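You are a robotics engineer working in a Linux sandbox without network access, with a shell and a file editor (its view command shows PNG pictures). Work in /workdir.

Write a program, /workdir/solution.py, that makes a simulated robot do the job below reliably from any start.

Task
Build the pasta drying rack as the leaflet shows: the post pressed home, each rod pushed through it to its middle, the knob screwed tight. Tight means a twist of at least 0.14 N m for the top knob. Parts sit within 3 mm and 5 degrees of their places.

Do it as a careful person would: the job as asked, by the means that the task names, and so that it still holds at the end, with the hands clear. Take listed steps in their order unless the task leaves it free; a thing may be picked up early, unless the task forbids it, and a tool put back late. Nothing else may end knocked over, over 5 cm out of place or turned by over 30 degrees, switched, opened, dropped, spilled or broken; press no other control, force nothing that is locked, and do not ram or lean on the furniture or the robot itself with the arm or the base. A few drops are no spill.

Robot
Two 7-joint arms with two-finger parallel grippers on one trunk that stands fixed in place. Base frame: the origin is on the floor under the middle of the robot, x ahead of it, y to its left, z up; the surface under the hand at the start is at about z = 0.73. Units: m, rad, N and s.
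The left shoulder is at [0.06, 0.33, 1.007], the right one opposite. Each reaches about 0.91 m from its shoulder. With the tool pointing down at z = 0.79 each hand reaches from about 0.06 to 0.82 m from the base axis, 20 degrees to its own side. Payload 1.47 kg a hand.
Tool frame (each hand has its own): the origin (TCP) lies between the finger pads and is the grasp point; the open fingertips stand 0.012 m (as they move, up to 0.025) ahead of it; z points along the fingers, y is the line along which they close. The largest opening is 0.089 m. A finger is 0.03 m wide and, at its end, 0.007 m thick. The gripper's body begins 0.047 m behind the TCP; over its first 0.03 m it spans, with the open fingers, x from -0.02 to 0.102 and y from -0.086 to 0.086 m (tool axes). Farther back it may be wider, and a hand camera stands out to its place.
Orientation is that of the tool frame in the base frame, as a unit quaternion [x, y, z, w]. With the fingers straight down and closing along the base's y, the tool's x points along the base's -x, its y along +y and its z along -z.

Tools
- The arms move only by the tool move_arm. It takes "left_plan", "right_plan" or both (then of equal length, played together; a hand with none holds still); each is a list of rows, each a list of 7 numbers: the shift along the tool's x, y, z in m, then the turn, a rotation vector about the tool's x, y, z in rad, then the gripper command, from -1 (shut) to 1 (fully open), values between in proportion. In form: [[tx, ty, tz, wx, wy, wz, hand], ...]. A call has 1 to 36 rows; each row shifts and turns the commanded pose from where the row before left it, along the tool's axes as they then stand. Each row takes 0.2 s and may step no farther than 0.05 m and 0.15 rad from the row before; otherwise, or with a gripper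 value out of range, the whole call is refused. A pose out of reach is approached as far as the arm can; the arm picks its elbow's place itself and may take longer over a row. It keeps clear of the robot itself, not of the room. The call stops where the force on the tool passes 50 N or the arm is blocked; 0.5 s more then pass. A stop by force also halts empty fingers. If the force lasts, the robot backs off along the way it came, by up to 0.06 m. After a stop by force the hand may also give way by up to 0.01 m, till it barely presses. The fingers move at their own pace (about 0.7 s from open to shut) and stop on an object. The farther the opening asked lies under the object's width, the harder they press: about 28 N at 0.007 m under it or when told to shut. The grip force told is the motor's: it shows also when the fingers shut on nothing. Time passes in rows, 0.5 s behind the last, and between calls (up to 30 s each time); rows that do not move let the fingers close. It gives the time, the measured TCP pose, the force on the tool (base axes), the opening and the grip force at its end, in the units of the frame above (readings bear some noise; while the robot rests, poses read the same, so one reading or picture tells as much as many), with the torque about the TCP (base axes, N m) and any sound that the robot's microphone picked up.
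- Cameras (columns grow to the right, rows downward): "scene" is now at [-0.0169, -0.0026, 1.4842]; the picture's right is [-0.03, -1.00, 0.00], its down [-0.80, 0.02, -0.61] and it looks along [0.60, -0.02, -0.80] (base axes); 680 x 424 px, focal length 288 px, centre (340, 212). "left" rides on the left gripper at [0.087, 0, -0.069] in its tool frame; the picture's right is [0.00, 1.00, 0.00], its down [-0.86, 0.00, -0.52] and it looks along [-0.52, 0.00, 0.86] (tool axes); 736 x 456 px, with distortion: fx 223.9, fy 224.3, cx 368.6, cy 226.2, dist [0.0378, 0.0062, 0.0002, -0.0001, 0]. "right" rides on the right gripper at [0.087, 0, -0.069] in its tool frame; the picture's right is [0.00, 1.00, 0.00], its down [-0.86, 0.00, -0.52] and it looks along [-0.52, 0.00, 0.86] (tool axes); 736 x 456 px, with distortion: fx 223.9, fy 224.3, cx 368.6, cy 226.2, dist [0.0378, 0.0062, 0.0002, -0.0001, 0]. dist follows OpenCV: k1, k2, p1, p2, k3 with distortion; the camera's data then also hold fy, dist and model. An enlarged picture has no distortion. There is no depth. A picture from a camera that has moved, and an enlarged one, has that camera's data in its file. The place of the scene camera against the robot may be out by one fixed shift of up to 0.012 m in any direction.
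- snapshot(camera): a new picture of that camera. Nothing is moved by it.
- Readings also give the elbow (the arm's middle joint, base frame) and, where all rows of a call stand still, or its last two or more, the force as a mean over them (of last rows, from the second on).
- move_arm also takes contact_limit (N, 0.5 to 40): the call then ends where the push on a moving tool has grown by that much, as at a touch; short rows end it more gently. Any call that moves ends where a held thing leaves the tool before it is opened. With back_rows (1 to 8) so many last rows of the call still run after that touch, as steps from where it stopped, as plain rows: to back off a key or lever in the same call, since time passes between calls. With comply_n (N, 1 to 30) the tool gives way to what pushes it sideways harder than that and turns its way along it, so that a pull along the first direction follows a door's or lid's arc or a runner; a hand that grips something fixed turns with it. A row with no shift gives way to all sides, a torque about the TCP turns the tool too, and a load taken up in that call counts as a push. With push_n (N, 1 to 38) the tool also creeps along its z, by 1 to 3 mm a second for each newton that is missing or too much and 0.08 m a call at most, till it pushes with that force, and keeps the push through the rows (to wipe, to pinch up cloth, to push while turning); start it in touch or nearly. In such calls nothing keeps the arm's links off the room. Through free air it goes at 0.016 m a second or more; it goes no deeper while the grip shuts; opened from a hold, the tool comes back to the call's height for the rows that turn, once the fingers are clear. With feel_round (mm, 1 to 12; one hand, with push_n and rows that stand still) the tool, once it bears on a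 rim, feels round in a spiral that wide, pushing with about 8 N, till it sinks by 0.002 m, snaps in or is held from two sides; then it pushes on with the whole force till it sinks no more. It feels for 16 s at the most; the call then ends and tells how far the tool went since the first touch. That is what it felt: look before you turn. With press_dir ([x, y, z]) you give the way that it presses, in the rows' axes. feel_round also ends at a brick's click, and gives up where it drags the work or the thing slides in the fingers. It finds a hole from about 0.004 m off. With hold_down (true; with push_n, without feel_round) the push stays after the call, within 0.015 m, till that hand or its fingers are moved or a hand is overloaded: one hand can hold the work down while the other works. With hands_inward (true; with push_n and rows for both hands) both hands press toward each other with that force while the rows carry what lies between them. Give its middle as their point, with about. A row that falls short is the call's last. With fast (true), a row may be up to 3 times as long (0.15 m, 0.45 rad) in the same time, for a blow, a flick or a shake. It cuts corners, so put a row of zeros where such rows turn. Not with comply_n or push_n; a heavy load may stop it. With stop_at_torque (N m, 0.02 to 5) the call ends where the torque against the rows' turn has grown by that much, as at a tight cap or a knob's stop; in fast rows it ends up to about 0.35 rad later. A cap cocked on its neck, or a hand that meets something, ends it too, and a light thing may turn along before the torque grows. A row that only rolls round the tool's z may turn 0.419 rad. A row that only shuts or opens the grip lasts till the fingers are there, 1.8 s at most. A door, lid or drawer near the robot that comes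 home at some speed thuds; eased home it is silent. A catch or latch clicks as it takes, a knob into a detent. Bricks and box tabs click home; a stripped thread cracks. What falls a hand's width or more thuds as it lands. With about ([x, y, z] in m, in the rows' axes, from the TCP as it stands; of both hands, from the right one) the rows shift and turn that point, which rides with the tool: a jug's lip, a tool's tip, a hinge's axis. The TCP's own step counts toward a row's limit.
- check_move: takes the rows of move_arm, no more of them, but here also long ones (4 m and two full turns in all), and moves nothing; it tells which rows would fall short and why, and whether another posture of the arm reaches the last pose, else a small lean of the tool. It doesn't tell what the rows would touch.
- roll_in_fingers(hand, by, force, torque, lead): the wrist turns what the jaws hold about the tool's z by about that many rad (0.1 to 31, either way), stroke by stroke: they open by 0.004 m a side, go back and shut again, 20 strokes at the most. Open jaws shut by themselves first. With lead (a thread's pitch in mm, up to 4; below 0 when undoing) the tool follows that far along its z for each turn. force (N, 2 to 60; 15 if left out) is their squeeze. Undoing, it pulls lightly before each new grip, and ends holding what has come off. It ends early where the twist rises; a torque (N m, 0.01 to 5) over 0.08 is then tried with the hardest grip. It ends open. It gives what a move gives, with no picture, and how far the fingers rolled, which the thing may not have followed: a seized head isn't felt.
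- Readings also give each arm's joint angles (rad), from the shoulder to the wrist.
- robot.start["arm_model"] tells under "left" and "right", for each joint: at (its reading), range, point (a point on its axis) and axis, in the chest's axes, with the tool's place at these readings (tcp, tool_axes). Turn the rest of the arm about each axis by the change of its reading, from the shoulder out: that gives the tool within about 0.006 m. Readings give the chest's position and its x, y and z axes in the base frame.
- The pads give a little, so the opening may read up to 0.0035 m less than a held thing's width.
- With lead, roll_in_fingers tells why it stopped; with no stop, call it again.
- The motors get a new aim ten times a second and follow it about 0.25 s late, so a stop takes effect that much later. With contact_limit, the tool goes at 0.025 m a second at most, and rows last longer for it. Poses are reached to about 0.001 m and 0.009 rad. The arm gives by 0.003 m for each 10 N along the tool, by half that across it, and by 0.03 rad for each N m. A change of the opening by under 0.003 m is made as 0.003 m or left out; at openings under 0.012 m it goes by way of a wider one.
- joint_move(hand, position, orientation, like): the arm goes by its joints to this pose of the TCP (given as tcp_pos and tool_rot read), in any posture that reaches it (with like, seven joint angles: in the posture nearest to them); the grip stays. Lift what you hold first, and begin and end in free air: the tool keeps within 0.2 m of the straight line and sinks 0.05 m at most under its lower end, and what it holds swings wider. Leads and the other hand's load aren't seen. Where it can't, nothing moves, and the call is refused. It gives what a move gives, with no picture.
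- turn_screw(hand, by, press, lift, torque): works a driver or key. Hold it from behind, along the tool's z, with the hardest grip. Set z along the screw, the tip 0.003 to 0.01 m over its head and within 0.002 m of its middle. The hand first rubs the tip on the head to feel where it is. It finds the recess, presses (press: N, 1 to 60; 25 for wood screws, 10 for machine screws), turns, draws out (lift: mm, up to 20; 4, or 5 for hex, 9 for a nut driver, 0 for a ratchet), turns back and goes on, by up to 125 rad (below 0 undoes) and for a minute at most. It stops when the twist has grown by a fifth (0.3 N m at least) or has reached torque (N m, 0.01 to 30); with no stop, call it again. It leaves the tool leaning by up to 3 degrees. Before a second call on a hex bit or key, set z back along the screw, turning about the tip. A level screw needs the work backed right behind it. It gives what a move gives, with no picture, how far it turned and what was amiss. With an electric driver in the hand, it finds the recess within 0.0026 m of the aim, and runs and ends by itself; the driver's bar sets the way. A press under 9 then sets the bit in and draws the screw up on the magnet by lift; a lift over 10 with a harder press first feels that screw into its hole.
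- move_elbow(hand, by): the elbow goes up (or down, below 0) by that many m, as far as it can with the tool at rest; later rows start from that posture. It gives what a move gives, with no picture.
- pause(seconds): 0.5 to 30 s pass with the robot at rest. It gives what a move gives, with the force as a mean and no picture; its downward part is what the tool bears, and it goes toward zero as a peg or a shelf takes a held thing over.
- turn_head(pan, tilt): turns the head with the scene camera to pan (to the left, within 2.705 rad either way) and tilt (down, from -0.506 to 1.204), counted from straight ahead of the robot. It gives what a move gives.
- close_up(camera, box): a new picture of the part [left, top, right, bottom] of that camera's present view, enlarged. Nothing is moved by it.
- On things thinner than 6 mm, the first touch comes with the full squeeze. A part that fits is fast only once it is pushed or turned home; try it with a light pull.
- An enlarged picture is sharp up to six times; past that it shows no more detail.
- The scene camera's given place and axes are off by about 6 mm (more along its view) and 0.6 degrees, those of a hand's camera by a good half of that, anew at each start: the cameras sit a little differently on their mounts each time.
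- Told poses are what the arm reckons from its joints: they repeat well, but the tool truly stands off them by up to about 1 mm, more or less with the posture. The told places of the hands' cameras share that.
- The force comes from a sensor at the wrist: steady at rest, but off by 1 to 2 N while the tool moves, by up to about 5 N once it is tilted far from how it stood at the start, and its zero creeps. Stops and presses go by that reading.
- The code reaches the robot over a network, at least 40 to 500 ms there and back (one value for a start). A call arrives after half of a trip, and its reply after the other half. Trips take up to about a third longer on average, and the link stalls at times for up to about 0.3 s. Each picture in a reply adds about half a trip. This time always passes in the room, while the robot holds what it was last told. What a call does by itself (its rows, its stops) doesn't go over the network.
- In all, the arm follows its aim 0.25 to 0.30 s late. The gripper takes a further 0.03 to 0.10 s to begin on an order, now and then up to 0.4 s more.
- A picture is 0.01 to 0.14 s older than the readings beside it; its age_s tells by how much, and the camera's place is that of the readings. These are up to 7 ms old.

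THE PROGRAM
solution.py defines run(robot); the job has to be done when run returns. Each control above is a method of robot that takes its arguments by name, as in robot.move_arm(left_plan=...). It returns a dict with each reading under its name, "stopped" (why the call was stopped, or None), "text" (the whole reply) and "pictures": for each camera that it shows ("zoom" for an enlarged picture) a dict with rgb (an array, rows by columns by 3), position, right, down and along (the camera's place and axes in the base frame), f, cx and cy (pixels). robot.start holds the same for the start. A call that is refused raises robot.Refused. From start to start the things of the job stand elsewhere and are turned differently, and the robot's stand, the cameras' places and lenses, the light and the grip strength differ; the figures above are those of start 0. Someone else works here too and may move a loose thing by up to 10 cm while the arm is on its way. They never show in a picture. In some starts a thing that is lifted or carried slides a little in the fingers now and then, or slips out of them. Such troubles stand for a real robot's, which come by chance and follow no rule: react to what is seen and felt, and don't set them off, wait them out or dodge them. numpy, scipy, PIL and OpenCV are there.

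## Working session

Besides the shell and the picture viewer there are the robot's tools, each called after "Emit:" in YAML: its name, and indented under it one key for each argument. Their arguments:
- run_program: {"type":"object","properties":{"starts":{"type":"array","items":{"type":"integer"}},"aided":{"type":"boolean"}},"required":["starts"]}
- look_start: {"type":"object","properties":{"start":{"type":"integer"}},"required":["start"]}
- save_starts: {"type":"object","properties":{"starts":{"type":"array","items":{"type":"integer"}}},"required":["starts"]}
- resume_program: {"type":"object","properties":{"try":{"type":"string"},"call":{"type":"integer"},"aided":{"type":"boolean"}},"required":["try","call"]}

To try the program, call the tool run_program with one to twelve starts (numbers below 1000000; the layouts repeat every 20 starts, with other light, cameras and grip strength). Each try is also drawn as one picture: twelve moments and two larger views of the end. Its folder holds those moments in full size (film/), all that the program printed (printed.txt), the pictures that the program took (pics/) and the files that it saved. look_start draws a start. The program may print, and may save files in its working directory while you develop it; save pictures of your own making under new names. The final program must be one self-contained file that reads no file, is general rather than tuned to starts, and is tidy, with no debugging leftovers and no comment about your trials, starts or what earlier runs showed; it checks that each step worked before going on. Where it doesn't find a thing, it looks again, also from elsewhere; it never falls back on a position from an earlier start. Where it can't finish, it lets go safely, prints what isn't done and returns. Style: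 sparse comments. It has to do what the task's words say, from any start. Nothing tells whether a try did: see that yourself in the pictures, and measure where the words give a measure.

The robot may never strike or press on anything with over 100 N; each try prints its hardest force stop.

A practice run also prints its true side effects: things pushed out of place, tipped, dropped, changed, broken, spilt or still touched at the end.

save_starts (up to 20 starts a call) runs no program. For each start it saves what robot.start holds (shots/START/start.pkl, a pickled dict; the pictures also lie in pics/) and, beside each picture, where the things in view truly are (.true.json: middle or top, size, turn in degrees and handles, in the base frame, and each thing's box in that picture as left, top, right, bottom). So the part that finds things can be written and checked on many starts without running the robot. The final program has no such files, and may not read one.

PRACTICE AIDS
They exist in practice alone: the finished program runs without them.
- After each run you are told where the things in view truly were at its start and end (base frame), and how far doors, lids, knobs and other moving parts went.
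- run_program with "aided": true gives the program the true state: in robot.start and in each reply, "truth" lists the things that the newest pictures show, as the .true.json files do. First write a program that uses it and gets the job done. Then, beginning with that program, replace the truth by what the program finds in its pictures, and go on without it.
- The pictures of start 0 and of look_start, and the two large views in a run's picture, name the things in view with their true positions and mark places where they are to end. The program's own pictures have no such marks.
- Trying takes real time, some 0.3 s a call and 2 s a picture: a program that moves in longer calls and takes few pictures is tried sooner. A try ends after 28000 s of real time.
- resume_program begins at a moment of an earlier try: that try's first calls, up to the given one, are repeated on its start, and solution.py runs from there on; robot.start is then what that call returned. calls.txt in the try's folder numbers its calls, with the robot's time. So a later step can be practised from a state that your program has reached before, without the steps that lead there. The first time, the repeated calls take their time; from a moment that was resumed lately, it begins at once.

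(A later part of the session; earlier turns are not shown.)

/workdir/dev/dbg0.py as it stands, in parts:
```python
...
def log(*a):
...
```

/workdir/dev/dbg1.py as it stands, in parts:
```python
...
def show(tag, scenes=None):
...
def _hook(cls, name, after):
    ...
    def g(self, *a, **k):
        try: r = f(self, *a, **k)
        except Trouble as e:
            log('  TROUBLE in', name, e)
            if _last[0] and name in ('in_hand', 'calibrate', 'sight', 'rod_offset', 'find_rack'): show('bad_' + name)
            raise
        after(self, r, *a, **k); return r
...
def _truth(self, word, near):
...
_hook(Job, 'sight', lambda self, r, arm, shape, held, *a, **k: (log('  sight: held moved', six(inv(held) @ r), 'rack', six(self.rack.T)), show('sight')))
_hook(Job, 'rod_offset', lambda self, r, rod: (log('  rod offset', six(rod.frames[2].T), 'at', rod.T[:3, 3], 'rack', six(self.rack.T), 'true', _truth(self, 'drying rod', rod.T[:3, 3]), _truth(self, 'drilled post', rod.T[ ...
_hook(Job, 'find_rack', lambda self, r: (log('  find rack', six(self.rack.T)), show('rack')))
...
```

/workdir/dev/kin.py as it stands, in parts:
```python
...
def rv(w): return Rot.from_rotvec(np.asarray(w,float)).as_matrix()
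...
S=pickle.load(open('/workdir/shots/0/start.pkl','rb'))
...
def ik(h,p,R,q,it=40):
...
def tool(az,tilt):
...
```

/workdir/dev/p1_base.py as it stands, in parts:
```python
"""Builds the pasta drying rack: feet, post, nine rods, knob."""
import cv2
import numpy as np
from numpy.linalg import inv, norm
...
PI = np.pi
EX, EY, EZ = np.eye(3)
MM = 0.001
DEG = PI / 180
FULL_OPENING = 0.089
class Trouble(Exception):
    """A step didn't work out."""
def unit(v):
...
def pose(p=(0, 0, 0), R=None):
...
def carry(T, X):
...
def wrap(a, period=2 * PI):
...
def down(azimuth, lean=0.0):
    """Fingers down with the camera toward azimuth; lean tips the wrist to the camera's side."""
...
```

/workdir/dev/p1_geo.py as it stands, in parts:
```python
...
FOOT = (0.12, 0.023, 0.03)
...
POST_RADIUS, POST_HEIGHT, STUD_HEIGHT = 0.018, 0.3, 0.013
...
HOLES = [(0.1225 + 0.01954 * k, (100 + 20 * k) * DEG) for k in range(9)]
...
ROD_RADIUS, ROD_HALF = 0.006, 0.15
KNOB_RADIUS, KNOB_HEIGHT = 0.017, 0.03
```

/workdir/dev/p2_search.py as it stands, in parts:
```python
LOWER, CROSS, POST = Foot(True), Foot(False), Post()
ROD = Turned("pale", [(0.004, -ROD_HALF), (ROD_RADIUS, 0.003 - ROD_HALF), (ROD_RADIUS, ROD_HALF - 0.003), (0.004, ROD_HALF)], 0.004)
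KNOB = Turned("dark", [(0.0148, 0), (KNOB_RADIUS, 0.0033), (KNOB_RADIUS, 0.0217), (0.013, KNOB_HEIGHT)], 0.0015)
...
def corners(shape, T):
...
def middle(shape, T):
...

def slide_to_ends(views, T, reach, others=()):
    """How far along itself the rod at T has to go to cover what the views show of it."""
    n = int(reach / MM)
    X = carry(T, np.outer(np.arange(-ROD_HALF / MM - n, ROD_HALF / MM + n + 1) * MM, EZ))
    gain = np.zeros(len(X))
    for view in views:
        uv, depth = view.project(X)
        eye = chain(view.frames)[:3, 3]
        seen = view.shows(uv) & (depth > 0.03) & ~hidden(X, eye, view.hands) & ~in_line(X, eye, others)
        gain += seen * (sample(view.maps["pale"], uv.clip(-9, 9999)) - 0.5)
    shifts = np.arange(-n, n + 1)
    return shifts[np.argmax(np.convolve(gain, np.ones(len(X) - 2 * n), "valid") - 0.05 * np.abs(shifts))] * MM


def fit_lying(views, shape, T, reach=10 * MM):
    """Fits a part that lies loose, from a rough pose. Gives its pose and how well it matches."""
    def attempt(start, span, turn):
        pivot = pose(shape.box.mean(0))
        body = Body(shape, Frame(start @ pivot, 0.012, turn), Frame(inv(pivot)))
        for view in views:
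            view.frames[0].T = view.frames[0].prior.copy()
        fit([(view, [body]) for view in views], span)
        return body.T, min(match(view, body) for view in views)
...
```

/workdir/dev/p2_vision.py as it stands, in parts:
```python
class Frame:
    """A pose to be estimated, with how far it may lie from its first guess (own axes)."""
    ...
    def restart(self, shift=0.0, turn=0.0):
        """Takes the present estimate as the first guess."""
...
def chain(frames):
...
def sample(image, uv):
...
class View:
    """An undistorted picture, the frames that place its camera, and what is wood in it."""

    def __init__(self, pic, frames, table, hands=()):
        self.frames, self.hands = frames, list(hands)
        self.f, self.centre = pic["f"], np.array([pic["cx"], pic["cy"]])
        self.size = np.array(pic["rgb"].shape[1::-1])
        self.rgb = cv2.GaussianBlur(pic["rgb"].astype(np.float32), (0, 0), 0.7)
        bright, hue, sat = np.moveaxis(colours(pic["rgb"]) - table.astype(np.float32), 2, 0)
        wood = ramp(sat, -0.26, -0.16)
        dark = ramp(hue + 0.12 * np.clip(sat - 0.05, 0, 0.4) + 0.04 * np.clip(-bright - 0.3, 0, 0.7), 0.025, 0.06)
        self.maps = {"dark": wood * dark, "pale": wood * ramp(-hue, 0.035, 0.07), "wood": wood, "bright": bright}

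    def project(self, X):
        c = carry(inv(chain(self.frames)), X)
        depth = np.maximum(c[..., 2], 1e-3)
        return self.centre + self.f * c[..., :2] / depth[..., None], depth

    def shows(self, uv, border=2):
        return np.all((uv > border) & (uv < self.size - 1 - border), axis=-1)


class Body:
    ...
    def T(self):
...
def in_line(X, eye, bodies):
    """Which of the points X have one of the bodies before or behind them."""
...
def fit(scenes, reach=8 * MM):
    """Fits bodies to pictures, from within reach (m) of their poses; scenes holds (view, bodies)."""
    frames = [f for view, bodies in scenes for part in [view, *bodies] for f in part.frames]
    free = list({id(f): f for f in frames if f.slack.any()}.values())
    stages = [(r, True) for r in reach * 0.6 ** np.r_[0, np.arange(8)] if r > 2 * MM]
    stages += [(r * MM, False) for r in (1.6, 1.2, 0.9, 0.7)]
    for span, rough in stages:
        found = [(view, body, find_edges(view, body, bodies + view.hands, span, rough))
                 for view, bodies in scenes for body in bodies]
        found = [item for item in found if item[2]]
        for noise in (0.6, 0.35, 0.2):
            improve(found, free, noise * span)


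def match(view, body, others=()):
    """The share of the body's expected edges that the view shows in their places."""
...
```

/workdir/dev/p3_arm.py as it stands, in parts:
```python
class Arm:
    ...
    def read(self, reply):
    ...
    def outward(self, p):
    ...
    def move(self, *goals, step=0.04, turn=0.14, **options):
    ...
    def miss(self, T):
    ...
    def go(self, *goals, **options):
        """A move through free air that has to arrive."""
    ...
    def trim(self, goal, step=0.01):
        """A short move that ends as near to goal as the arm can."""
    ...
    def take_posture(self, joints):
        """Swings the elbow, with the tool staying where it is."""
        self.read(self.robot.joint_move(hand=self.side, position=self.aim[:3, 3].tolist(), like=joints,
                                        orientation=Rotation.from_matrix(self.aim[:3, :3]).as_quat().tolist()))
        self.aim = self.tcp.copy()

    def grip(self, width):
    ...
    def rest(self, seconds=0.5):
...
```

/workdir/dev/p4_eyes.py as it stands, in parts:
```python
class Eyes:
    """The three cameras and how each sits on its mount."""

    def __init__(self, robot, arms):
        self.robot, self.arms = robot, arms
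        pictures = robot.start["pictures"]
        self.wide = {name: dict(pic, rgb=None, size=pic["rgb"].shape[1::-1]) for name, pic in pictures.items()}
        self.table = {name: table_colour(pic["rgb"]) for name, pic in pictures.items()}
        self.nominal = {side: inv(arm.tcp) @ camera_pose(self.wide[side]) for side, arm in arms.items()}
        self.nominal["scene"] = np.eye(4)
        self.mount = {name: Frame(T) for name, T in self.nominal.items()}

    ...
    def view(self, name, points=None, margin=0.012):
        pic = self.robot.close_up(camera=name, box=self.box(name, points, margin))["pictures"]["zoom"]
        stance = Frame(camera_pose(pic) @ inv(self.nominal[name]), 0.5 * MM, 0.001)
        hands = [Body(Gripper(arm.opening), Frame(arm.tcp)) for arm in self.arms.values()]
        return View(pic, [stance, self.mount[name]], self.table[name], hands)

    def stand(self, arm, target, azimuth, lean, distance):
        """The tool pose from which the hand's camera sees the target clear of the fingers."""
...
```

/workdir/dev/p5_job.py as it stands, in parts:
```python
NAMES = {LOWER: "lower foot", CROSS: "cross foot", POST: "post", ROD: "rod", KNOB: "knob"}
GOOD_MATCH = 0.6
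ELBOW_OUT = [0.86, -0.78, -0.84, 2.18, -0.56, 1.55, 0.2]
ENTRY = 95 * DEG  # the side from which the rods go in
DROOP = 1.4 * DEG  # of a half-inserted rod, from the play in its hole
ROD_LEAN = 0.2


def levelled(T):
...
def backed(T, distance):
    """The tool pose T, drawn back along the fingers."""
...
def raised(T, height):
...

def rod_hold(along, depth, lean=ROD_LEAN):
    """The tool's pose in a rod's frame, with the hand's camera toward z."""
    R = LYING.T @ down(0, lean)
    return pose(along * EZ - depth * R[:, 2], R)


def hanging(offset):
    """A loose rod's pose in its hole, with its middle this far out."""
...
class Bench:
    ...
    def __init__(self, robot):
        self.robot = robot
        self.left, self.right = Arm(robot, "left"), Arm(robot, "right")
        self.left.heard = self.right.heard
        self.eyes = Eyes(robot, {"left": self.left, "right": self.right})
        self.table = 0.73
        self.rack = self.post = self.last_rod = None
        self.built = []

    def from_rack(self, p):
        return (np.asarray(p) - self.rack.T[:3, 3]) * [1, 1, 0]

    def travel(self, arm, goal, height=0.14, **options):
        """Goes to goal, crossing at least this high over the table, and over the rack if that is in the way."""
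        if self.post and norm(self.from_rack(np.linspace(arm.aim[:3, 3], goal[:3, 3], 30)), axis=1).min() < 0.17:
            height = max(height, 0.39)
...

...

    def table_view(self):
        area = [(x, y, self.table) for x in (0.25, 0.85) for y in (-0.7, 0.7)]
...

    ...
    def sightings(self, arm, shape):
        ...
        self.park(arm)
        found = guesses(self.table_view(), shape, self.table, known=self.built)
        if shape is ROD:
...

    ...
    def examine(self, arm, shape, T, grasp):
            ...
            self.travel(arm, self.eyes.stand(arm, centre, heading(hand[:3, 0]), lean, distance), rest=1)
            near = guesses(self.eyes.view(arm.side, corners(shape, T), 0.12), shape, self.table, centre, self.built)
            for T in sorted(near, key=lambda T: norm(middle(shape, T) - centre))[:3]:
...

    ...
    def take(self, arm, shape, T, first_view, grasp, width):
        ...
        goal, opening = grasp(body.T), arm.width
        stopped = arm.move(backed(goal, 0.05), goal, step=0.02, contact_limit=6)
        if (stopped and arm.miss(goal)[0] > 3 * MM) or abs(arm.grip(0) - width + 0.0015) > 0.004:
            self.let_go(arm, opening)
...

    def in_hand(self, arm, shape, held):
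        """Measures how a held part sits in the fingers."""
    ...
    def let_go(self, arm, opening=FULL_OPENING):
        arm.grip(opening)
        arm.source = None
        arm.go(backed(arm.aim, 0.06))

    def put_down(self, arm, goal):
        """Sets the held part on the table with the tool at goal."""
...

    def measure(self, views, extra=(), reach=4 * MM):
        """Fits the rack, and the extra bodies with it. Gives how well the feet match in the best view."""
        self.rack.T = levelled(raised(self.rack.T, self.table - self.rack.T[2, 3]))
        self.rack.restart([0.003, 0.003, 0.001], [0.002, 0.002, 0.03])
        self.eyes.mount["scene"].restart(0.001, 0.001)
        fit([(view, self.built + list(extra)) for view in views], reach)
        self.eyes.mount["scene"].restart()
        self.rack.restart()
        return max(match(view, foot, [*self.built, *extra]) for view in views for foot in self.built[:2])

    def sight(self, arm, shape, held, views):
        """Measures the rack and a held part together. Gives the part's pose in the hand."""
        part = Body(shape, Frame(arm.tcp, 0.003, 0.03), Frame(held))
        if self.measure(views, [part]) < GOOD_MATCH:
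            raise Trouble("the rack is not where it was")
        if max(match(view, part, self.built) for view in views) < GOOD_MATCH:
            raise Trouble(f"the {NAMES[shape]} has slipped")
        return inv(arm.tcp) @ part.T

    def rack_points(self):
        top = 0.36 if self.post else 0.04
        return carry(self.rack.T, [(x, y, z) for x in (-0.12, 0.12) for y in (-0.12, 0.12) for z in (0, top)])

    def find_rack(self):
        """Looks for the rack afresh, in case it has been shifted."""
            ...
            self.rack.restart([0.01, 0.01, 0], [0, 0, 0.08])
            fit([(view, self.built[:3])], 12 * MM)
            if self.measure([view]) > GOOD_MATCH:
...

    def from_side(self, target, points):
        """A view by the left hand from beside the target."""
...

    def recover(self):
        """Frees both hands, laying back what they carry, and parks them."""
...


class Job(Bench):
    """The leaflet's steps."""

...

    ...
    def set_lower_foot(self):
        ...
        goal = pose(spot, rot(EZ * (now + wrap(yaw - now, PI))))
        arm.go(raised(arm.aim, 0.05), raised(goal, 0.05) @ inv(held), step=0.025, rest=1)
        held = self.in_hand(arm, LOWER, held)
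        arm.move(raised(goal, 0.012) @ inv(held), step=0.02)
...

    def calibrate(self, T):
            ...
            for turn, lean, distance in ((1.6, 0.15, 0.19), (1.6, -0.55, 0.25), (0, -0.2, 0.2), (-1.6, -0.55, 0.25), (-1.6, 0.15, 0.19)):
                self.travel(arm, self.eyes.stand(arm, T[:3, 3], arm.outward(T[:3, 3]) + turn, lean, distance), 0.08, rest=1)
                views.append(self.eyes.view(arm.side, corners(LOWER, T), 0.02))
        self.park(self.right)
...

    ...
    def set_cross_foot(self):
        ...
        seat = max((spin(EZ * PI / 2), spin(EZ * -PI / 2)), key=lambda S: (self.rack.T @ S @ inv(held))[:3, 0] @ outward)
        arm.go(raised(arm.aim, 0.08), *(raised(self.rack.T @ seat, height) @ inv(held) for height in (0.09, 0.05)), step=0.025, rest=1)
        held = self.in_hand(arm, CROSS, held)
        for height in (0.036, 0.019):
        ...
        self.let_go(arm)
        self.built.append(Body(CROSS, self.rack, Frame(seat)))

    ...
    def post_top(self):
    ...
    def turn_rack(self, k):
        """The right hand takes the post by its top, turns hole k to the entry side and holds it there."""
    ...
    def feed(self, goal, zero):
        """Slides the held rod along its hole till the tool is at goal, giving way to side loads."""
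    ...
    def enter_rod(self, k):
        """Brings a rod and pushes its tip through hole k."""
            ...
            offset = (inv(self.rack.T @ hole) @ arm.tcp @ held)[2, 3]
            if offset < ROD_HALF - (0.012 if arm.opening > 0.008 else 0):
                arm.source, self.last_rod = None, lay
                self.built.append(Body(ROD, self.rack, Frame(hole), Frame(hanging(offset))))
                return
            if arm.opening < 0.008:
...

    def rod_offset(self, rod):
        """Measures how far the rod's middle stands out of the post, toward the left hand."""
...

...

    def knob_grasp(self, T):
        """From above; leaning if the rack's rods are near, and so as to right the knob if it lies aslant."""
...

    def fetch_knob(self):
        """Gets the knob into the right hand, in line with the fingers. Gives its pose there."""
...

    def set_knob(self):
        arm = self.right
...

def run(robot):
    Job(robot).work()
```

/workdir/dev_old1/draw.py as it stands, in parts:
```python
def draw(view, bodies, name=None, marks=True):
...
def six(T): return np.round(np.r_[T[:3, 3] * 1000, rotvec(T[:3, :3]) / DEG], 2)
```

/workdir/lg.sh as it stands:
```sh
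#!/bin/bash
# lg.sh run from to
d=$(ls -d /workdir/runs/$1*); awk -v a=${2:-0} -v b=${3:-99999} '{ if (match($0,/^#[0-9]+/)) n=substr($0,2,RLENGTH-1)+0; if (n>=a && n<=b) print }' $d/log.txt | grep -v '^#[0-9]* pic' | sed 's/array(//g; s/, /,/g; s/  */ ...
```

View /workdir/m.png

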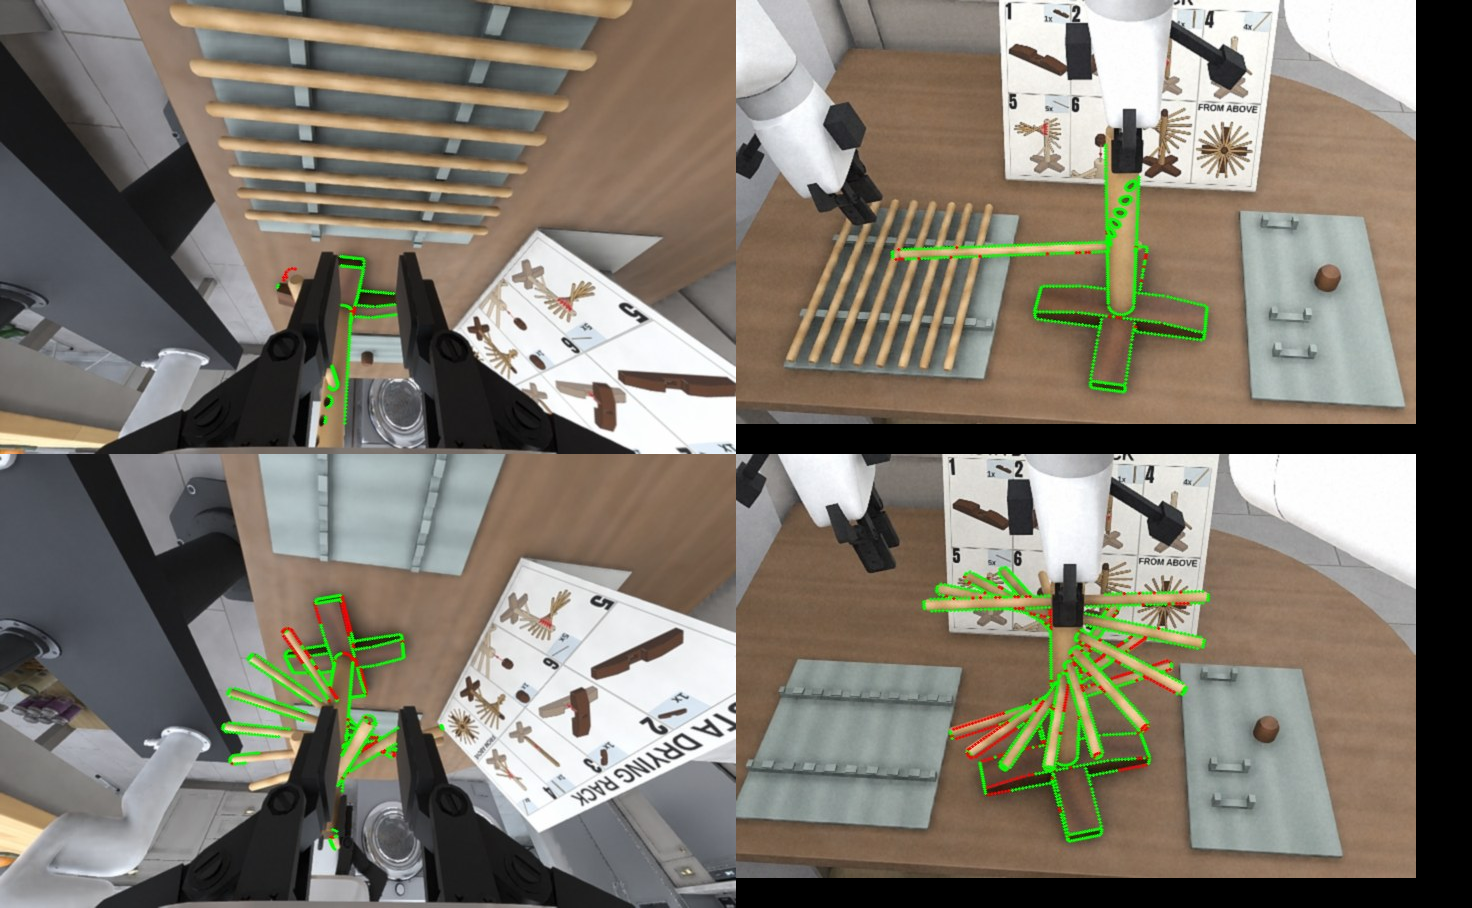

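```bash
cd /workdir && cp -r dev dev_old2 && python3 - <<'EOF'
import re
def sub(path, old, new, n=1):
    s = open(path).read()
    assert s.count(old) >= 1, (path, old)
    if n == 1: assert s.count(old) == 1, (path, old, s.count(old))
    open(path, 'w').write(s.replace(old, new))

# vision
sub('dev/p2_vision.py', 'def __init__(self, pic, frames, table, hands=()):\n        self.frames, self.hands = frames, list(hands)',
    'def __init__(self, pic, frames, table, clutter=()):\n        self.frames, self.clutter = frames, list(clutter)')
sub('dev/p2_vision.py', '"""An undistorted picture, the frames that place its camera, and what is wood in it."""',
    '"""An undistorted picture, the frames that place its camera, what is wood in it and what blocks the sight."""')
sub('dev/p2_vision.py', 'view.hands', 'view.clutter', 0)
sub('dev/draw.py', 'view.hands', 'view.clutter', 0)
s = open('dev/p2_search.py').read()
a, b = s.index('def slide_to_ends'), s.index('def fit_lying')
s = s[:a] + '''def slide_to_ends(views, T, reach, own=None):
    """How far along itself the rod at T has to go to cover what the views show of it."""
    n = int(reach / MM)
    X = carry(T, np.outer(np.arange(-ROD_HALF / MM - n, ROD_HALF / MM + n + 1) * MM, EZ))
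    gain = np.zeros(len(X))
    for view in views:
        eye = chain(view.frames)[:3, 3]
        aside = unit(np.cross(X - eye, T[:3, 2])) * 0.011
        uv, depth = view.project(np.stack([X, X + aside, X - aside]))
        on, left, right = sample(view.maps["pale"], uv.clip(-9, 9999))
        seen = view.shows(uv[0]) & (depth[0] > 0.03) & ~in_line(X, eye, [b for b in view.clutter if b is not own])
        gain += seen * (on * (1 - (left + right) / 4) - 0.5)
    shifts = np.arange(-n, n + 1)
    return shifts[np.argmax(np.convolve(gain, np.ones(len(X) - 2 * n), "valid") - 0.08 * np.abs(shifts))] * MM


''' + s[b:]
open('dev/p2_search.py', 'w').write(s)

sub('dev/p4_eyes.py', 'def __init__(self, robot, arms):\n        self.robot, self.arms = robot, arms', 'def __init__(self, robot, arms, rods):\n        self.robot, self.arms, self.rods = robot, arms, rods')
sub('dev/p4_eyes.py', 'self.table[name], hands)', 'self.table[name], [*hands, *self.rods.values()])')

sub('dev/p3_arm.py', '''        self.read(self.robot.joint_move(hand=self.side, position=self.aim[:3, 3].tolist(), like=joints,
                                        orientation=Rotation.from_matrix(self.aim[:3, :3]).as_quat().tolist()))
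        self.aim = self.tcp.copy()
''', '''        with suppress(self.robot.Refused):
            self.read(self.robot.joint_move(hand=self.side, like=[float(q) for q in joints], position=self.tcp[:3, 3].tolist(),
                                            orientation=Rotation.from_matrix(self.tcp[:3, :3]).as_quat().tolist()))
        self.aim = self.tcp.copy()

    def roll(self, by, torque):
        """Turns the knob between the fingers. Gives whether the twist rose to the torque."""
        self.read(self.robot.roll_in_fingers(hand=self.side, by=by, torque=torque, lead=float(np.sign(by)) * KNOB_PITCH))
        self.aim, self.width = self.tcp.copy(), self.opening
        return "torque" in (self.reply["stopped"] or "")
''')
sub('dev/p1_base.py', 'import cv2\n', 'from contextlib import suppress\n\nimport cv2\n')
sub('dev/p1_geo.py', 'KNOB_RADIUS, KNOB_HEIGHT = 0.017, 0.03\n', 'KNOB_RADIUS, KNOB_HEIGHT = 0.017, 0.03\nKNOB_PITCH = 1.0  # mm a turn\n')

J = 'dev/p5_job.py'
sub(J, 'ROD_LEAN = 0.2\n', 'STEEP, FLAT = 0.2, 0.7  # how far the hand leans out from the rack at a rod\nTIGHT = 0.22  # N m, with a margin over what the task asks\n')
sub(J, 'lean=ROD_LEAN', 'lean=STEEP')
sub(J, '''        self.eyes = Eyes(robot, {"left": self.left, "right": self.right})
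        self.table = 0.73
        self.rack = self.post = self.last_rod = None
        self.built = []
''', '''        self.table = 0.73
        self.rack = self.post = self.knob = self.last_rod = None
        self.built, self.rods = [], {}
        self.eyes = Eyes(robot, {"left": self.left, "right": self.right}, self.rods)

    @property
    def parts(self):
        return [*self.built, *self.rods.values()]
''')
s = open(J).read()
a, b = s.index('    def travel(self'), s.index('    def table_view')
s = s[:a] + '''    def route(self, arm, goal, height):
        """A way to goal that crosses at least this high over the table, and over the rack if that is in the way."""
        if self.post and norm(self.from_rack(np.linspace(arm.aim[:3, 3], goal[:3, 3], 30)), axis=1).min() < 0.17:
            height = max(height, 0.4)
        z = self.table + height
        return [raised(T, z - T[2, 3]) for T in (arm.aim, goal) if T[2, 3] < z - 0.005] + [goal]

    def wound_up(self, arm):
        """Whether the shoulder nears the end of its range while there is room to turn it over."""
        return not self.post and abs(arm.joints[1]) < 1.4 and abs(arm.joints[0]) > (2.4 if arm.source is None else 3.0)

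    def travel(self, arm, goal, height=0.14, **options):
        try:
            arm.go(*self.route(arm, goal, height), **options)
        except Trouble:
            if not self.wound_up(arm):
                raise
        if self.wound_up(arm):
            arm.move(raised(arm.aim, max(self.table + 0.24 - arm.aim[2, 3], 0)))
            arm.take_posture([wrap(arm.joints[0] + PI), -arm.joints[1], wrap(arm.joints[2] + PI), *arm.joints[3:]])
            arm.go(*self.route(arm, goal, height), **options)

    def parking(self, arm):
        return pose(arm.shoulder * [1, 1, 0] + [0.33, 0.12 * np.sign(arm.shoulder[1]), self.table + 0.32], down(0))

    def park(self, *arms):
        for arm in arms:
            if arm.miss(self.parking(arm))[0] > 0.01:
                arm.go(*self.route(arm, self.parking(arm), 0.3))
            if norm(arm.joints - ELBOW_OUT) > 0.3:
                arm.take_posture(ELBOW_OUT)

''' + s[b:]
s = s.replace('known=self.built', 'known=self.parts').replace('centre, self.built)', 'centre, self.parts)')
open(J, 'w').write(s)
sub(J, '''        stopped = arm.move(backed(goal, 0.05), goal, step=0.02, contact_limit=6)
        if (stopped''', '''        stopped = arm.move(backed(goal, 0.05), backed(goal, 0.006 * (shape is ROD)), step=0.02, contact_limit=6)
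        if shape is ROD and arm.miss(goal)[0] < 0.009:
            arm.grip(width + 0.0035)  # the fingers are thicker above their tips and must pass the next rod
            stopped = arm.move(goal, step=0.003, contact_limit=6)
        if (stopped''')
s = open(J).read()
a, b = s.index('    def measure(self'), s.index('    def rack_points')
s = s[:a] + '''    def measure(self, views, extra=(), reach=4 * MM):
        """Fits the rack, and the extra bodies with it. Gives how well the feet match in the best view."""
        self.rack.T = levelled(raised(self.rack.T, self.table - self.rack.T[2, 3]))
        self.rack.restart([0.003, 0.003, 0.001], [0.002, 0.002, 0.03])
        self.eyes.mount["scene"].restart(0.001, 0.001)
        fit([(view, self.built + list(extra)) for view in views], reach)
        self.eyes.mount["scene"].restart()
        self.rack.restart()
        return max(match(view, foot, [*self.built, *extra]) for view in views for foot in self.built[:2])

    def sight(self, arm, shape, held, views):
        """Measures the rack and a held part together. Gives the part's pose in the hand."""
        for doubt in (1, 3):
            part = Body(shape, Frame(arm.tcp, 0.003 * doubt, 0.03 * doubt), Frame(held))
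            feet = self.measure(views, [part], 4 * MM * doubt)
            slide = slide_to_ends(views, part.T, 0.03) if shape is ROD else 0
            if abs(slide) > 4 * MM:
                part.frames[1].T = held @ pose(EZ * slide)
                feet = self.measure(views, [part])
            if min(feet, max(match(view, part, self.built) for view in views)) > GOOD_MATCH:
                return inv(arm.tcp) @ part.T
        raise Trouble(f"the {NAMES[shape]} has slipped" if feet > GOOD_MATCH else "the rack is not where it was")

''' + s[b:]
s = s.replace('fit([(view, self.built[:3])], 12 * MM)', 'fit([(view, self.built)], 12 * MM)')
a, b = s.index('    def recover(self'), s.index('class Job(Bench)')
s = s[:a] + '''    def free(self, arm):
        """Lays back what the hand carries, or lets go of what it holds in the rack."""
        arm.rest()
        arm.aim = arm.tcp.copy()
        if arm.source is not None and arm.opening > 0.005:
            arm.go(raised(arm.aim, 0.05), step=0.01)
            self.put_down(arm, arm.source)
        elif arm.miss(self.parking(arm))[0] > 0.01:
            self.let_go(arm, min(arm.opening + 0.02, FULL_OPENING))
        arm.source = None

    def recover(self):
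        for arm in (self.left, self.right):
            self.free(arm)
            self.park(arm)


''' + s[b:]
open(J, 'w').write(s)
sub(J, '''        arm.source = None
        arm.go(backed(arm.aim, 0.06))
''', '''        arm.source = None
        arm.move(backed(arm.aim, 0.06))
''')
sub(J, '''        arm.go(raised(arm.aim, 0.05), raised(goal, 0.05) @ inv(held), step=0.025, rest=1)
''', '''        self.travel(arm, raised(goal, 0.05) @ inv(held), 0.08, step=0.025, rest=1)
''')
sub(J, '''                self.travel(arm, self.eyes.stand(arm, T[:3, 3], arm.outward(T[:3, 3]) + turn, lean, distance), 0.08, rest=1)
''', '''                with suppress(Trouble):
                    self.travel(arm, self.eyes.stand(arm, T[:3, 3], arm.outward(T[:3, 3]) + turn, lean, distance), 0.08, rest=1)
''')
sub(J, '''        arm.go(raised(arm.aim, 0.08), *(raised(self.rack.T @ seat, height) @ inv(held) for height in (0.09, 0.05)), step=0.025, rest=1)
''', '''        self.travel(arm, raised(self.rack.T @ seat, 0.05) @ inv(held), 0.115, step=0.025, rest=1)
''')
sub(J, 'self.built.append(Body(CROSS, self.rack, Frame(seat)))', 'self.built.append(Body(CROSS, self.rack, Frame(seat, [0.0004, 0.0004, 0], [0, 0, 0.015])))')
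sub(J, '''            if offset < ROD_HALF - (0.012 if arm.opening > 0.008 else 0):
                arm.source, self.last_rod = None, lay
                self.built.append(Body(ROD, self.rack, Frame(hole), Frame(hanging(offset))))
''', '''            if offset < ROD_HALF + (-0.012 if arm.opening > 0.008 else 0.012):
                arm.source, self.last_rod = None, lay
                self.rods[k] = Body(ROD, self.rack, Frame(hole), Frame(hanging(offset)))
''')
s = open(J).read()
a, b = s.index('    def rod_offset(self'), s.index('    def knob_grasp')
s = s[:a] + '''    def fit_rods(self, views, rods):
        """Measures rods in their holes. Gives how well each matches."""
        for reach in (4 * MM, 10 * MM):
            for rod in rods:
                seat, slide = rod.frames[2], slide_to_ends(views, rod.T, 0.06, rod)
                seat.T = seat.T @ pose(EZ * slide * (abs(slide) > 3 * MM))
                seat.restart([0.0003, 0.0003, 0.005], [0.015, 0.015, 0])
            self.measure(views, rods, reach)
            for rod in rods:
                rod.frames[2].restart()
            shares = [max(match(view, rod, self.built) for view in views) for rod in rods]
            if min(shares) > GOOD_MATCH:
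                break
        return shares

    def rod_offset(self, k, lean):
        """Looks down on the end of rod k. Gives how far its middle stands out of the post, toward the left hand."""
        arm, rod = self.left, self.rods[k]
        clear = rod.T @ rod_hold(ROD_HALF + 0.045, 0.008, lean)
        if arm.miss(clear)[0] < 0.25 and (inv(rod.T) @ arm.aim)[1, 3] < 0.03:
            arm.grip(0.028)
            arm.go(clear, raised(clear, 0.08), step=0.025, rest=1)
        else:
            arm.width = 0.028
            self.travel(arm, raised(clear, 0.08), 0.3, rest=1)
        area = np.vstack([self.rack_points(), corners(ROD, rod.T)])
        share, = self.fit_rods([self.eyes.view(arm.side), self.eyes.view("scene", area, 0.03)], [rod])
        if share < 0.3:
            del self.rods[k]
        if share < GOOD_MATCH:
            raise Trouble("the rod is not where it was left")
        return rod.frames[2].T[2, 3]

    def straddle(self, T, lean):
        """Brings the open left fingers onto the end of the rod at T."""
        self.left.go(*(T @ rod_hold(ROD_HALF + out, 0.008, lean) for out in (0.045, -0.025)), step=0.025, rest=3)

    def centre_rod(self, k):
        """Takes rod k by its end and pushes it to its middle."""
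        arm, rod = self.left, self.rods[k]
        lean = STEEP if k == max(self.rods) else FLAT
        for _ in range(6):
            offset = self.rod_offset(k, lean)
            if abs(offset) < 1.3 * MM:
                return
            axis = chain(rod.frames[:2])
            self.straddle(axis @ hanging(offset), lean)
            zero, held = arm.force, inv(arm.tcp) @ axis @ hanging(offset)
            held[1, 3] -= carry(held, (ROD_HALF - 0.025) * EZ)[1]
            if abs(arm.grip(0) - 2 * ROD_RADIUS) > 0.003:
                continue
            if offset > 2 * POST_RADIUS:
                arm.go(raised(axis @ pose(EZ * offset) @ inv(held), 0.001), step=0.002, rest=3)
            self.feed(axis @ inv(held), zero)
            rod.frames[2].T = hanging((inv(axis) @ arm.tcp @ held)[2, 3])
        raise Trouble("the rod would not go to its middle")

    def set_rod(self, k):
        self.turn_rack(k)
        if k not in self.rods:
            self.enter_rod(k)
        self.centre_rod(k)

    def check_rods(self):
        """Looks all rods over, and centres again any that have shifted."""
        self.recover()
        self.find_rack()
        rods = dict(self.rods)
        area = np.vstack([corners(body.shape, body.T) for body in self.parts])
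        shares = self.fit_rods([self.eyes.view("scene", area)], list(rods.values()))
        good = [k for k, share in zip(rods, shares) if share > 0.4 and abs(rods[k].frames[2].T[2, 3]) < 2.2 * MM]
        strays = [k for k in range(len(HOLES)) if k not in good]
        for k in strays:
            self.set_rod(k)
        if strays:
            self.turn_rack(len(HOLES) - 1)
            self.recover()

''' + s[b:]
a, b = s.index('    def set_knob(self'), s.index('def run(robot)')
s = s[:a] + '''    def knob_area(self):
        return self.post_top() + np.array([(x, y, z) for x in (-0.03, 0.03) for y in (-0.03, 0.03) for z in (-0.08, 0.06)])

    def set_knob(self):
        """Brings the knob and leaves it on its stud."""
        arm = self.right
        held = self.fetch_knob()

        def holding(height):
            return pose(self.post_top() + height * EZ - KNOB_HOLD @ held[:3, 3], KNOB_HOLD)

        self.travel(arm, holding(0.04), 0.42, step=0.03, rest=1)
        held = self.in_hand(arm, KNOB, held)
        for _ in range(3):
            for height in (0.024, 0.017):
                arm.trim(holding(height))
                views = [self.from_side(self.post_top(), self.knob_area()), self.eyes.view("scene", self.knob_area()),
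                         self.eyes.view("scene", self.rack_points())]
                held = self.sight(arm, KNOB, held, views)
            if held[2, 2] > -np.cos(5 * DEG):
                raise Trouble("the knob has tilted in the fingers")
            arm.trim(holding(0.015))
            arm.move(holding(0.0), step=0.0015, contact_limit=3)
            gap = (arm.tcp @ held)[2, 3] - self.post_top()[2]
            if gap < STUD_HEIGHT - 2.5 * MM:
                arm.grip(0.048)
                arm.source = None
                self.knob = Body(KNOB, self.rack, Frame(pose(EZ * (FOOT[2] + POST_HEIGHT))), Frame(pose(EZ * gap)))
                return
        raise Trouble("the knob would not go onto its stud")

    def knob_gap(self):
        """Measures how far the knob stands above the post."""
        views = [self.eyes.view("scene", self.knob_area()), self.eyes.view("scene", self.rack_points())]
        seat = self.knob.frames[2].restart([0.0003, 0.0003, 0.005], [0.03, 0.03, 0])
        self.measure(views, [self.knob], 6 * MM)
        seat.restart()
        if match(views[0], self.knob, self.built) < 0.45:
            self.knob = None
            raise Trouble("the knob is not on the post")
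        return seat.T[2, 3]

    def screw_knob(self):
        """Screws the knob down and tight, while the left fingers keep the top rod from swinging round."""
        arm, top = self.right, len(HOLES) - 1
        if self.knob is None:
            self.set_knob()
        gap = self.knob_gap()
        goal = pose(self.post_top() + (gap + KNOB_HEIGHT - 0.001) * EZ, KNOB_HOLD)
        if arm.miss(goal)[0] > 0.01:
            arm.width = 0.06
            self.travel(arm, raised(goal, 0.06), 0.42)
            arm.move(goal, step=0.02, contact_limit=6)
        arm.trim(goal)
        self.rod_offset(top, FLAT)
        self.straddle(self.rods[top].T, FLAT)
        self.left.grip(0.017)
        stiff = any(arm.roll(5 * PI, 0.1) for _ in range(4))
        self.knob.frames[2].T = pose(EZ * (arm.tcp[2, 3] - goal[2, 3] + gap))
        if self.knob_gap() > 2.5 * MM:
            if stiff:
                arm.roll(-5 * PI, 0.3)
            raise Trouble("the knob did not run down its thread")
        if not any(arm.roll(1.0, torque) for torque in (TIGHT, TIGHT, 0.8 * TIGHT)):
            raise Trouble("the knob did not come tight")

    def steps(self):
        yield "lay the lower foot", self.set_lower_foot, ()
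        yield "fit the cross foot", self.set_cross_foot, ()
        yield "stand the post in the feet", self.set_post, ()
        yield "press the post home", self.press_post, ()
        for k in range(len(HOLES)):
            yield f"rod {k + 1}", self.set_rod, (k,)
        yield "check the rods", self.check_rods, ()
        yield "check the post", self.press_post, ()
        yield "screw the knob tight", self.screw_knob, ()
        yield "look the rack over", self.check_rods, ()

    def attempt(self, name, step, arguments):
        for again in range(5):
            try:
                if again:
                    self.recover()
                if again and self.rack:
                    self.find_rack()
                step(*arguments)
                return True
            except (Trouble, self.robot.Refused) as trouble:
                print(f"{name}: {trouble}")
        return False

    def work(self, first=0):
        steps = list(self.steps())[first:]
        while steps and self.attempt(*steps[0]):
            steps.pop(0)
        if not steps:
            print("the rack is built")
            return
        for arm in (self.left, self.right):
            with suppress(Trouble, self.robot.Refused):
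                self.free(arm)
                self.park(arm)
        print("not done:", ", ".join(name for name, _, _ in steps))


''' + s[b:]
s = s.replace('TIGHT = 0.22', 'KNOB_HOLD = down(ENTRY - PI + 0.9)\nTIGHT = 0.22')
open(J, 'w').write(s)

D = 'dev/dbg1.py'
sub(D, "lambda self, r, rod: (log('  rod offset', six(rod.frames[2].T), 'at', rod.T[:3, 3], 'rack', six(self.rack.T), 'true', _truth(self, 'drying rod', rod.T[:3, 3]), _truth(self, 'drilled post', rod.T[:3, 3])), show('offset')))",
 "lambda self, r, k, *a: (log('  rod offset', k, six(self.rods[k].frames[2].T), 'at', self.rods[k].T[:3, 3], 'rack', six(self.rack.T), 'true', _truth(self, 'drying rod', self.rods[k].T[:3, 3])), show('offset')))\n"
 "_hook(Job, 'fit_rods', lambda self, r, views, rods: len(rods) > 1 and (log('  all rods', np.array([x.frames[2].T[2, 3] * 1000 for x in rods]).round(1), np.round(r, 2)), show('rods')))\n"
 "_hook(Job, 'knob_gap', lambda self, r: (log('  knob gap', six(self.knob.frames[2].T)), show('gap')))")
sub(D, "'rod_offset', 'find_rack'", "'rod_offset', 'find_rack', 'knob_gap'")
EOF
cat > dev/x2.py <<'EOF'
def exp(job):
    r = job.robot
    job.rods = job.eyes.rods = dict(enumerate(job.built[3:])); job.built = job.built[:3]
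    job.built[1].frames[1].restart([0.0004, 0.0004, 0], [0, 0, 0.015])
    for a in (job.left, job.right):
        a.read(r.start); a.aim = a.tcp.copy()
    job.right.width = 0; job.left.width = 0.01
    job.right.grip(0.048)
    job.knob = Body(KNOB, job.rack, Frame(pose(EZ * (FOOT[2] + POST_HEIGHT))), Frame(pose(EZ * 0.0075)))
    job.work(15)
    r.snapshot(camera='scene')
RESUME = ('016_start6', 13, 668, exp)
EOF
dev/build.sh dev x2.py
```

```text
(no output)
```

Emit:
resume_program:
  try: "016_start6"
  call: 668
  aided: true

```text
start 6: the program ran to its end; ended at 1272 s after 28 calls; force stops 0; side effects: none; picture: runs/020_start6/film.png
truly, at the start (base frame, m): lower rack foot middle [0.569, 0.055, 0.745], turned -95.0 degrees; notched cross foot middle [0.468, -0.363, 0.75], turned -90.0 degrees; drying rod middle [0.54, 0.464, 0.754], turned 0.0 degrees; drying rod middle [0.54, 0.434, 0.754], turned 0.0 degrees; drying rod middle [0.54, 0.404, 0.754], turned 0.0 degrees; drying rod middle [0.54, 0.374, 0.754], turned 0.0 degrees; drying rod middle [0.54, 0.344, 0.754], turned 0.0 degrees; drying rod middle [0.54, 0.314, 0.754], turned 0.0 degrees; drying rod middle [0.54, 0.286, 0.754], turned 0.0 degrees; drying rod middle [0.54, 0.254, 0.754], turned 0.0 degrees; drying rod middle [0.54, 0.224, 0.754], turned 0.0 degrees; drilled post middle [0.558, -0.207, 0.762], turned -90.0 degrees; top knob middle [0.581, -0.265, 0.753], turned -2.0 degrees; rod board middle [0.54, 0.345, 0.741], turned -90.0 degrees; post board middle [0.555, -0.245, 0.744], turned -90.0 degrees
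truly, at the end (base frame, m): lower rack foot middle [0.508, 0.028, 0.745], turned 13.0 degrees; notched cross foot middle [0.508, 0.028, 0.745], turned -166.0 degrees; drying rod middle [0.508, 0.028, 1.038], turned 95.0 degrees; drying rod middle [0.508, 0.029, 1.018], turned 74.0 degrees; drying rod middle [0.508, 0.028, 0.999], turned 54.0 degrees; drying rod middle [0.509, 0.029, 0.979], turned 34.0 degrees; drying rod middle [0.508, 0.028, 0.96], turned 14.0 degrees; drying rod middle [0.509, 0.028, 0.94], turned -6.0 degrees; drying rod middle [0.508, 0.028, 0.921], turned -26.0 degrees; drying rod middle [0.508, 0.029, 0.901], turned -46.0 degrees; drying rod middle [0.508, 0.029, 0.882], turned -66.0 degrees; drilled post middle [0.508, 0.028, 0.903], turned -167.0 degrees; top knob middle [0.508, 0.028, 1.076], turned -45.0 degrees; rod board middle [0.54, 0.345, 0.741], turned -90.0 degrees; post board middle [0.555, -0.245, 0.744], turned -90.0 degrees
the rack is built
```

```bash
cd /workdir && ./lg.sh 020_start6 0 9999 330 | sed 's/ ey=[-0-9.]*//' ; cat runs/020_start6/printed.txt
```

```text
#669 t=1069.5 R n=1 p=[0.5078,0.0302,1.0974] F=[0.32,0.15,0.49] T=[-0.06,0.05,0.01] op=0.0475/0.0 q=[1.3,0.5,-1.0,1.1,0.4,1.7,1.0] 
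== step 15 screw the knob tight after call 669 cpu 0 wall 3
 knob gap [-0.01 0.02 7.11 -0.07 -0.16 -0. ]
 d001 gap [[0.0,0.0,0.88,0.78],[0.83,0.93,0.75,0.9]]
#672 t=1071.3 R n=3 p=[0.5088,0.0292,1.0959] F=[0.29,0.35,0.4] T=[-0.06,0.04,0.02] op=0.0475/0.2 q=[1.3,0.5,-1.0,1.2,0.4,1.7,1.0] 
 trim [ 0.22 -0.27 -0.33 -0.03 -0.11 -0.08]
#673 t=1074.5 L n=13 p=[0.4849,0.2278,1.1256] F=[-0.2,0.4,0.0] T=[-0.05,-0.04,0.04] op=0.0285/0.1 q=[0.7,-0.3,-0.7,2.0,0.5,1.3,1.6] 
 rod offset 8 [-0.07 -0.1 -0.02 0.1 -0.23 0. ] at [0.508 0.0292 1.0378] rack [ 507.82 29.32 729.09 -0.02 0.05 -163.28] true [0.508,0.03,1.038]
 d002 offset [[0.93,0.8,0.75,0.71],[0.85,0.91,0.72,0.81]]
#676 t=1077.7 L n=10 p=[0.4932,0.1584,1.0443] F=[-0.09,0.11,0.07] T=[-0.05,-0.02,0.0] op=0.0285/0.0 q=[0.8,-0.2,-0.6,2.2,0.6,1.0,1.5] 
#677 t=1078.7 L n=1 p=[0.4932,0.1584,1.0443] F=[-0.13,0.42,-0.05] T=[-0.06,-0.04,0.02] op=0.0171/0.0 q=[0.8,-0.2,-0.6,2.2,0.6,1.0,1.5] 
#678 t=1140.4 roll_in_fingers R n=0 by=15.71 torque=0.1 lead=1.0 p=[0.5088,0.0293,1.0937] F=[0.42,0.5,0.07] T=[-0.07,0.07,0.02] op=0.0483/0.1 q=[0.8,0.4,-0.2,1.2,0.0,1.6,1.2] ['fingers rolled: 15.708','strokes: 7']
#679 t=1204.1 roll_in_fingers R n=0 by=15.71 torque=0.1 lead=1.0 p=[0.5087,0.0298,1.0913] F=[0.38,0.36,-0.08] T=[-0.06,0.08,0.01] op=0.0479/0.1 q=[0.6,0.4,0.0,1.2,-0.0,1.6,1.3] ['fingers rolled: 15.708','strokes: 7']
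#680 t=1240.6 roll_in_fingers R n=0 by=15.71 torque=0.1 lead=1.0 p=[0.5098,0.0299,1.0904] F=[0.26,0.63,0.25] T=[-0.09,0.05,0.01] op=0.0475/0.1 q=[0.5,0.4,0.2,1.2,-0.1,1.6,0.2] ['fingers rolled: 6.074','strokes: 5','stopped: the twist at the wrist rose to the torque asked for']
 knob gap [-0.02 0.04 1.25 -0.06 -0.1 0. ]
 d003 gap [[0.0,0.0,0.91,0.9],[0.87,0.9,0.82,0.83]]
#683 t=1253.4 roll_in_fingers R n=0 by=1.0 torque=0.22 lead=1.0 p=[0.5096,0.0301,1.0904] F=[0.4,0.48,0.08] T=[-0.08,0.05,0.01] op=0.049/0.0 q=[0.5,0.4,0.2,1.2,-0.1,1.6,0.4] ['fingers rolled: 0.017','strokes: 2','stopped: the twist at the wrist rose to the torque asked for']
== step 16 look the rack over after call 683 cpu 2 wall 274
#684 t=1254.6 pause L n=0 seconds=0.5 p=[0.4936,0.1584,1.0442] F=[0.67,0.47,0.0] T=[-0.08,-0.03,0.01] op=0.0175/0.6 q=[0.8,-0.2,-0.6,2.2,0.6,1.0,1.5] 
#684 t=1254.6 pause R n=0 seconds=0.5 p=[0.5096,0.0301,1.0904] F=[0.33,0.51,0.1] T=[-0.09,0.05,0.01] op=0.049/0.1 q=[0.5,0.4,0.2,1.2,-0.1,1.6,0.4] 
#685 t=1255.6 L n=1 p=[0.4936,0.1584,1.0441] F=[0.05,0.56,-0.06] T=[-0.07,-0.03,0.02] op=0.0372/0.0 q=[0.8,-0.2,-0.6,2.2,0.6,1.0,1.5] 
#686 t=1256.5 L n=2 p=[0.4885,0.1964,1.0903] F=[-0.1,0.7,-0.1] T=[-0.1,-0.03,0.01] op=0.0376/0.2 q=[0.7,-0.3,-0.7,2.1,0.5,1.2,1.6] 
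#687 t=1260.8 L n=18 p=[0.3903,0.4502,1.0487] F=[0.2,0.5,0.1] T=[-0.08,0.0,0.02] op=0.0376/0.1 q=[0.8,-0.7,-0.8,2.2,-0.5,1.5,0.1] 
#688 t=1261.8 pause L n=0 seconds=0.5 p=[0.3903,0.4502,1.0491] F=[0.03,0.68,0.07] T=[-0.1,0.01,0.02] op=0.0376/0.0 q=[0.8,-0.7,-0.8,2.2,-0.5,1.5,0.1] 
#688 t=1261.8 pause R n=0 seconds=0.5 p=[0.5094,0.0301,1.0905] F=[0.35,0.62,0.19] T=[-0.1,0.05,0.02] op=0.049/0.0 q=[0.5,0.4,0.2,1.2,-0.1,1.6,0.4] 
#689 t=1262.8 R n=1 p=[0.5094,0.0301,1.0905] F=[0.35,0.62,0.21] T=[-0.1,0.05,0.02] op=0.0692/0.1 q=[0.5,0.4,0.2,1.2,-0.1,1.6,0.4] 
#690 t=1264.6 R n=2 p=[0.5096,0.0329,1.15] F=[0.2,0.5,0.0] T=[-0.08,0.03,0.02] op=0.0692/0.1 q=[0.6,0.6,0.2,0.7,-0.1,1.9,0.4] 
#691 t=1268.4 R n=16 p=[0.3905,-0.4499,1.0487] F=[0.2,0.7,0.4] T=[-0.11,0.03,0.01] op=0.0692/0.0 q=[0.0,-0.5,-0.3,2.2,-0.1,1.4,-0.2] 
#692 t=1270.0 joint_move R n=0 p=[0.3906,-0.4493,1.0484] F=[0.2,0.7,0.2] T=[-0.1,0.03,0.01] op=0.0692/0.1 q=[0.8,-0.7,-0.8,2.2,-0.5,1.5,0.2] 
 find rack [ 508.49 27.56 729.66 -0.03 0.02 -166.81]
 d004 rack [[0.75,0.92,0.69]]
 all rods [-0.7 0.1 0.3 0. -0.7 0.4 -1.1 0.1 0.4] [0.74 0.86 0.87 0.78 0.86 0.91 0.86 0.87 0.87]
 d005 rods [[0.7,0.94,0.8,0.87]]
== end cpu 3 wall 292
the rack is built
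```

```bash
cd /workdir
cd dev && python3 - <<'EOF'
from kin import *
m=S['arm_model']['right'];P=np.array(m['point'])
print(P, m['tcp'])
for z in (0.76,1.05,1.075,1.10,1.12,1.13,1.15,1.17):
    out=[]
    for lean in (0,0.15,0.3):
        best=0
        for d in np.arange(0.54,0.8,0.005):
            a=0.67; u=np.array([np.cos(a),np.sin(a),0])
            p=np.array([0.06,-0.33,z])+d*u
            R=rv(np.cross(u,[0,0,1])*lean)@tool(-0.6,0)
            q=ik('right',p,R,[0.9,0.5,-0.4,1.1,0.1,1.6,1.0])
            if q is None or q[3]<0.3: break
            best=d
        out.append(round(best,3))
    print(z,out)
EOF
cat t3.py | head -30
```

```text
[[ 0.06   -0.33    0.    ]
 [ 0.06   -0.33    0.    ]
 [ 0.0293 -0.3756  0.2878]
 [ 0.0744 -0.3502  0.2966]
 [ 0.3781 -0.174   0.3006]
 [ 0.3781 -0.174   0.3006]
 [ 0.4432 -0.1345  0.2037]] [0.4432, -0.1343, 0.0539]
0.76 [np.float64(0.72), np.float64(0.76), np.float64(0.79)]
1.05 [np.float64(0.655), np.float64(0.695), np.float64(0.74)]
1.075 [np.float64(0.64), np.float64(0.685), np.float64(0.73)]
1.1 [np.float64(0.625), np.float64(0.67), np.float64(0.715)]
1.12 [np.float64(0.615), np.float64(0.66), np.float64(0.705)]
1.13 [np.float64(0.605), np.float64(0.65), np.float64(0.7)]
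1.15 [np.float64(0.59), np.float64(0.64), np.float64(0.685)]
1.17 [np.float64(0.575), np.float64(0.625), np.float64(0.67)]
import pickle,time,json
for f in ['p1_base','p1_geo','p2_vision','p2_shapes','p2_search','draw']: exec(open(f'/workdir/dev/{f}.py').read())
np.set_printoptions(precision=3,suppress=True,linewidth=200)
import sys; sys.path.insert(0,'/workdir/dev')
from col import things
def undist(p):
    p=dict(p)
    if 'dist' in p:
        K=np.array([[p['f'],0,p['cx']],[0,p['fy'],p['cy']],[0,0,1]]);K2=K.copy();K2[1,1]=p['f']
        p['rgb']=cv2.undistort(p['rgb'],K,p['dist'],None,K2)
    return p
for s in range(20):
    st=pickle.load(open(f'/workdir/shots/{s}/start.pkl','rb'));T=things(s);out=''
    for c in['scene','right']:
        p=undist(st['pictures'][c]);v=View(p,[Frame(camera_pose(p),0.005,0.01)],table_colour(p['rgb']))
        out+=' | '+c
        for sh,n in[(LOWER,'lower rack foot'),(CROSS,'notched cross foot'),(POST,'drilled post'),(KNOB,'top knob')]:
            t=time.time();g=guesses(v,sh,0.73);d=[norm(middle(sh,G)[:2]-T[n][0]['centre'][:2]) for G in g]
            out+=' %d/%d:%3.0f'%(np.argmin(d),len(d),min(d)*1000) if d else ' ------'
    p=undist(st['pictures']['left']);v=View(p,[Frame(camera_pose(p),0.005,0.01)],table_colour(p['rgb']))
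    g=guesses(v,ROD,0.73)
    print(s,out,len(g),[int(1000*min(norm(G[:2,3]-t['centre'][:2]) for t in T['drying rod'])) for G in g])
```

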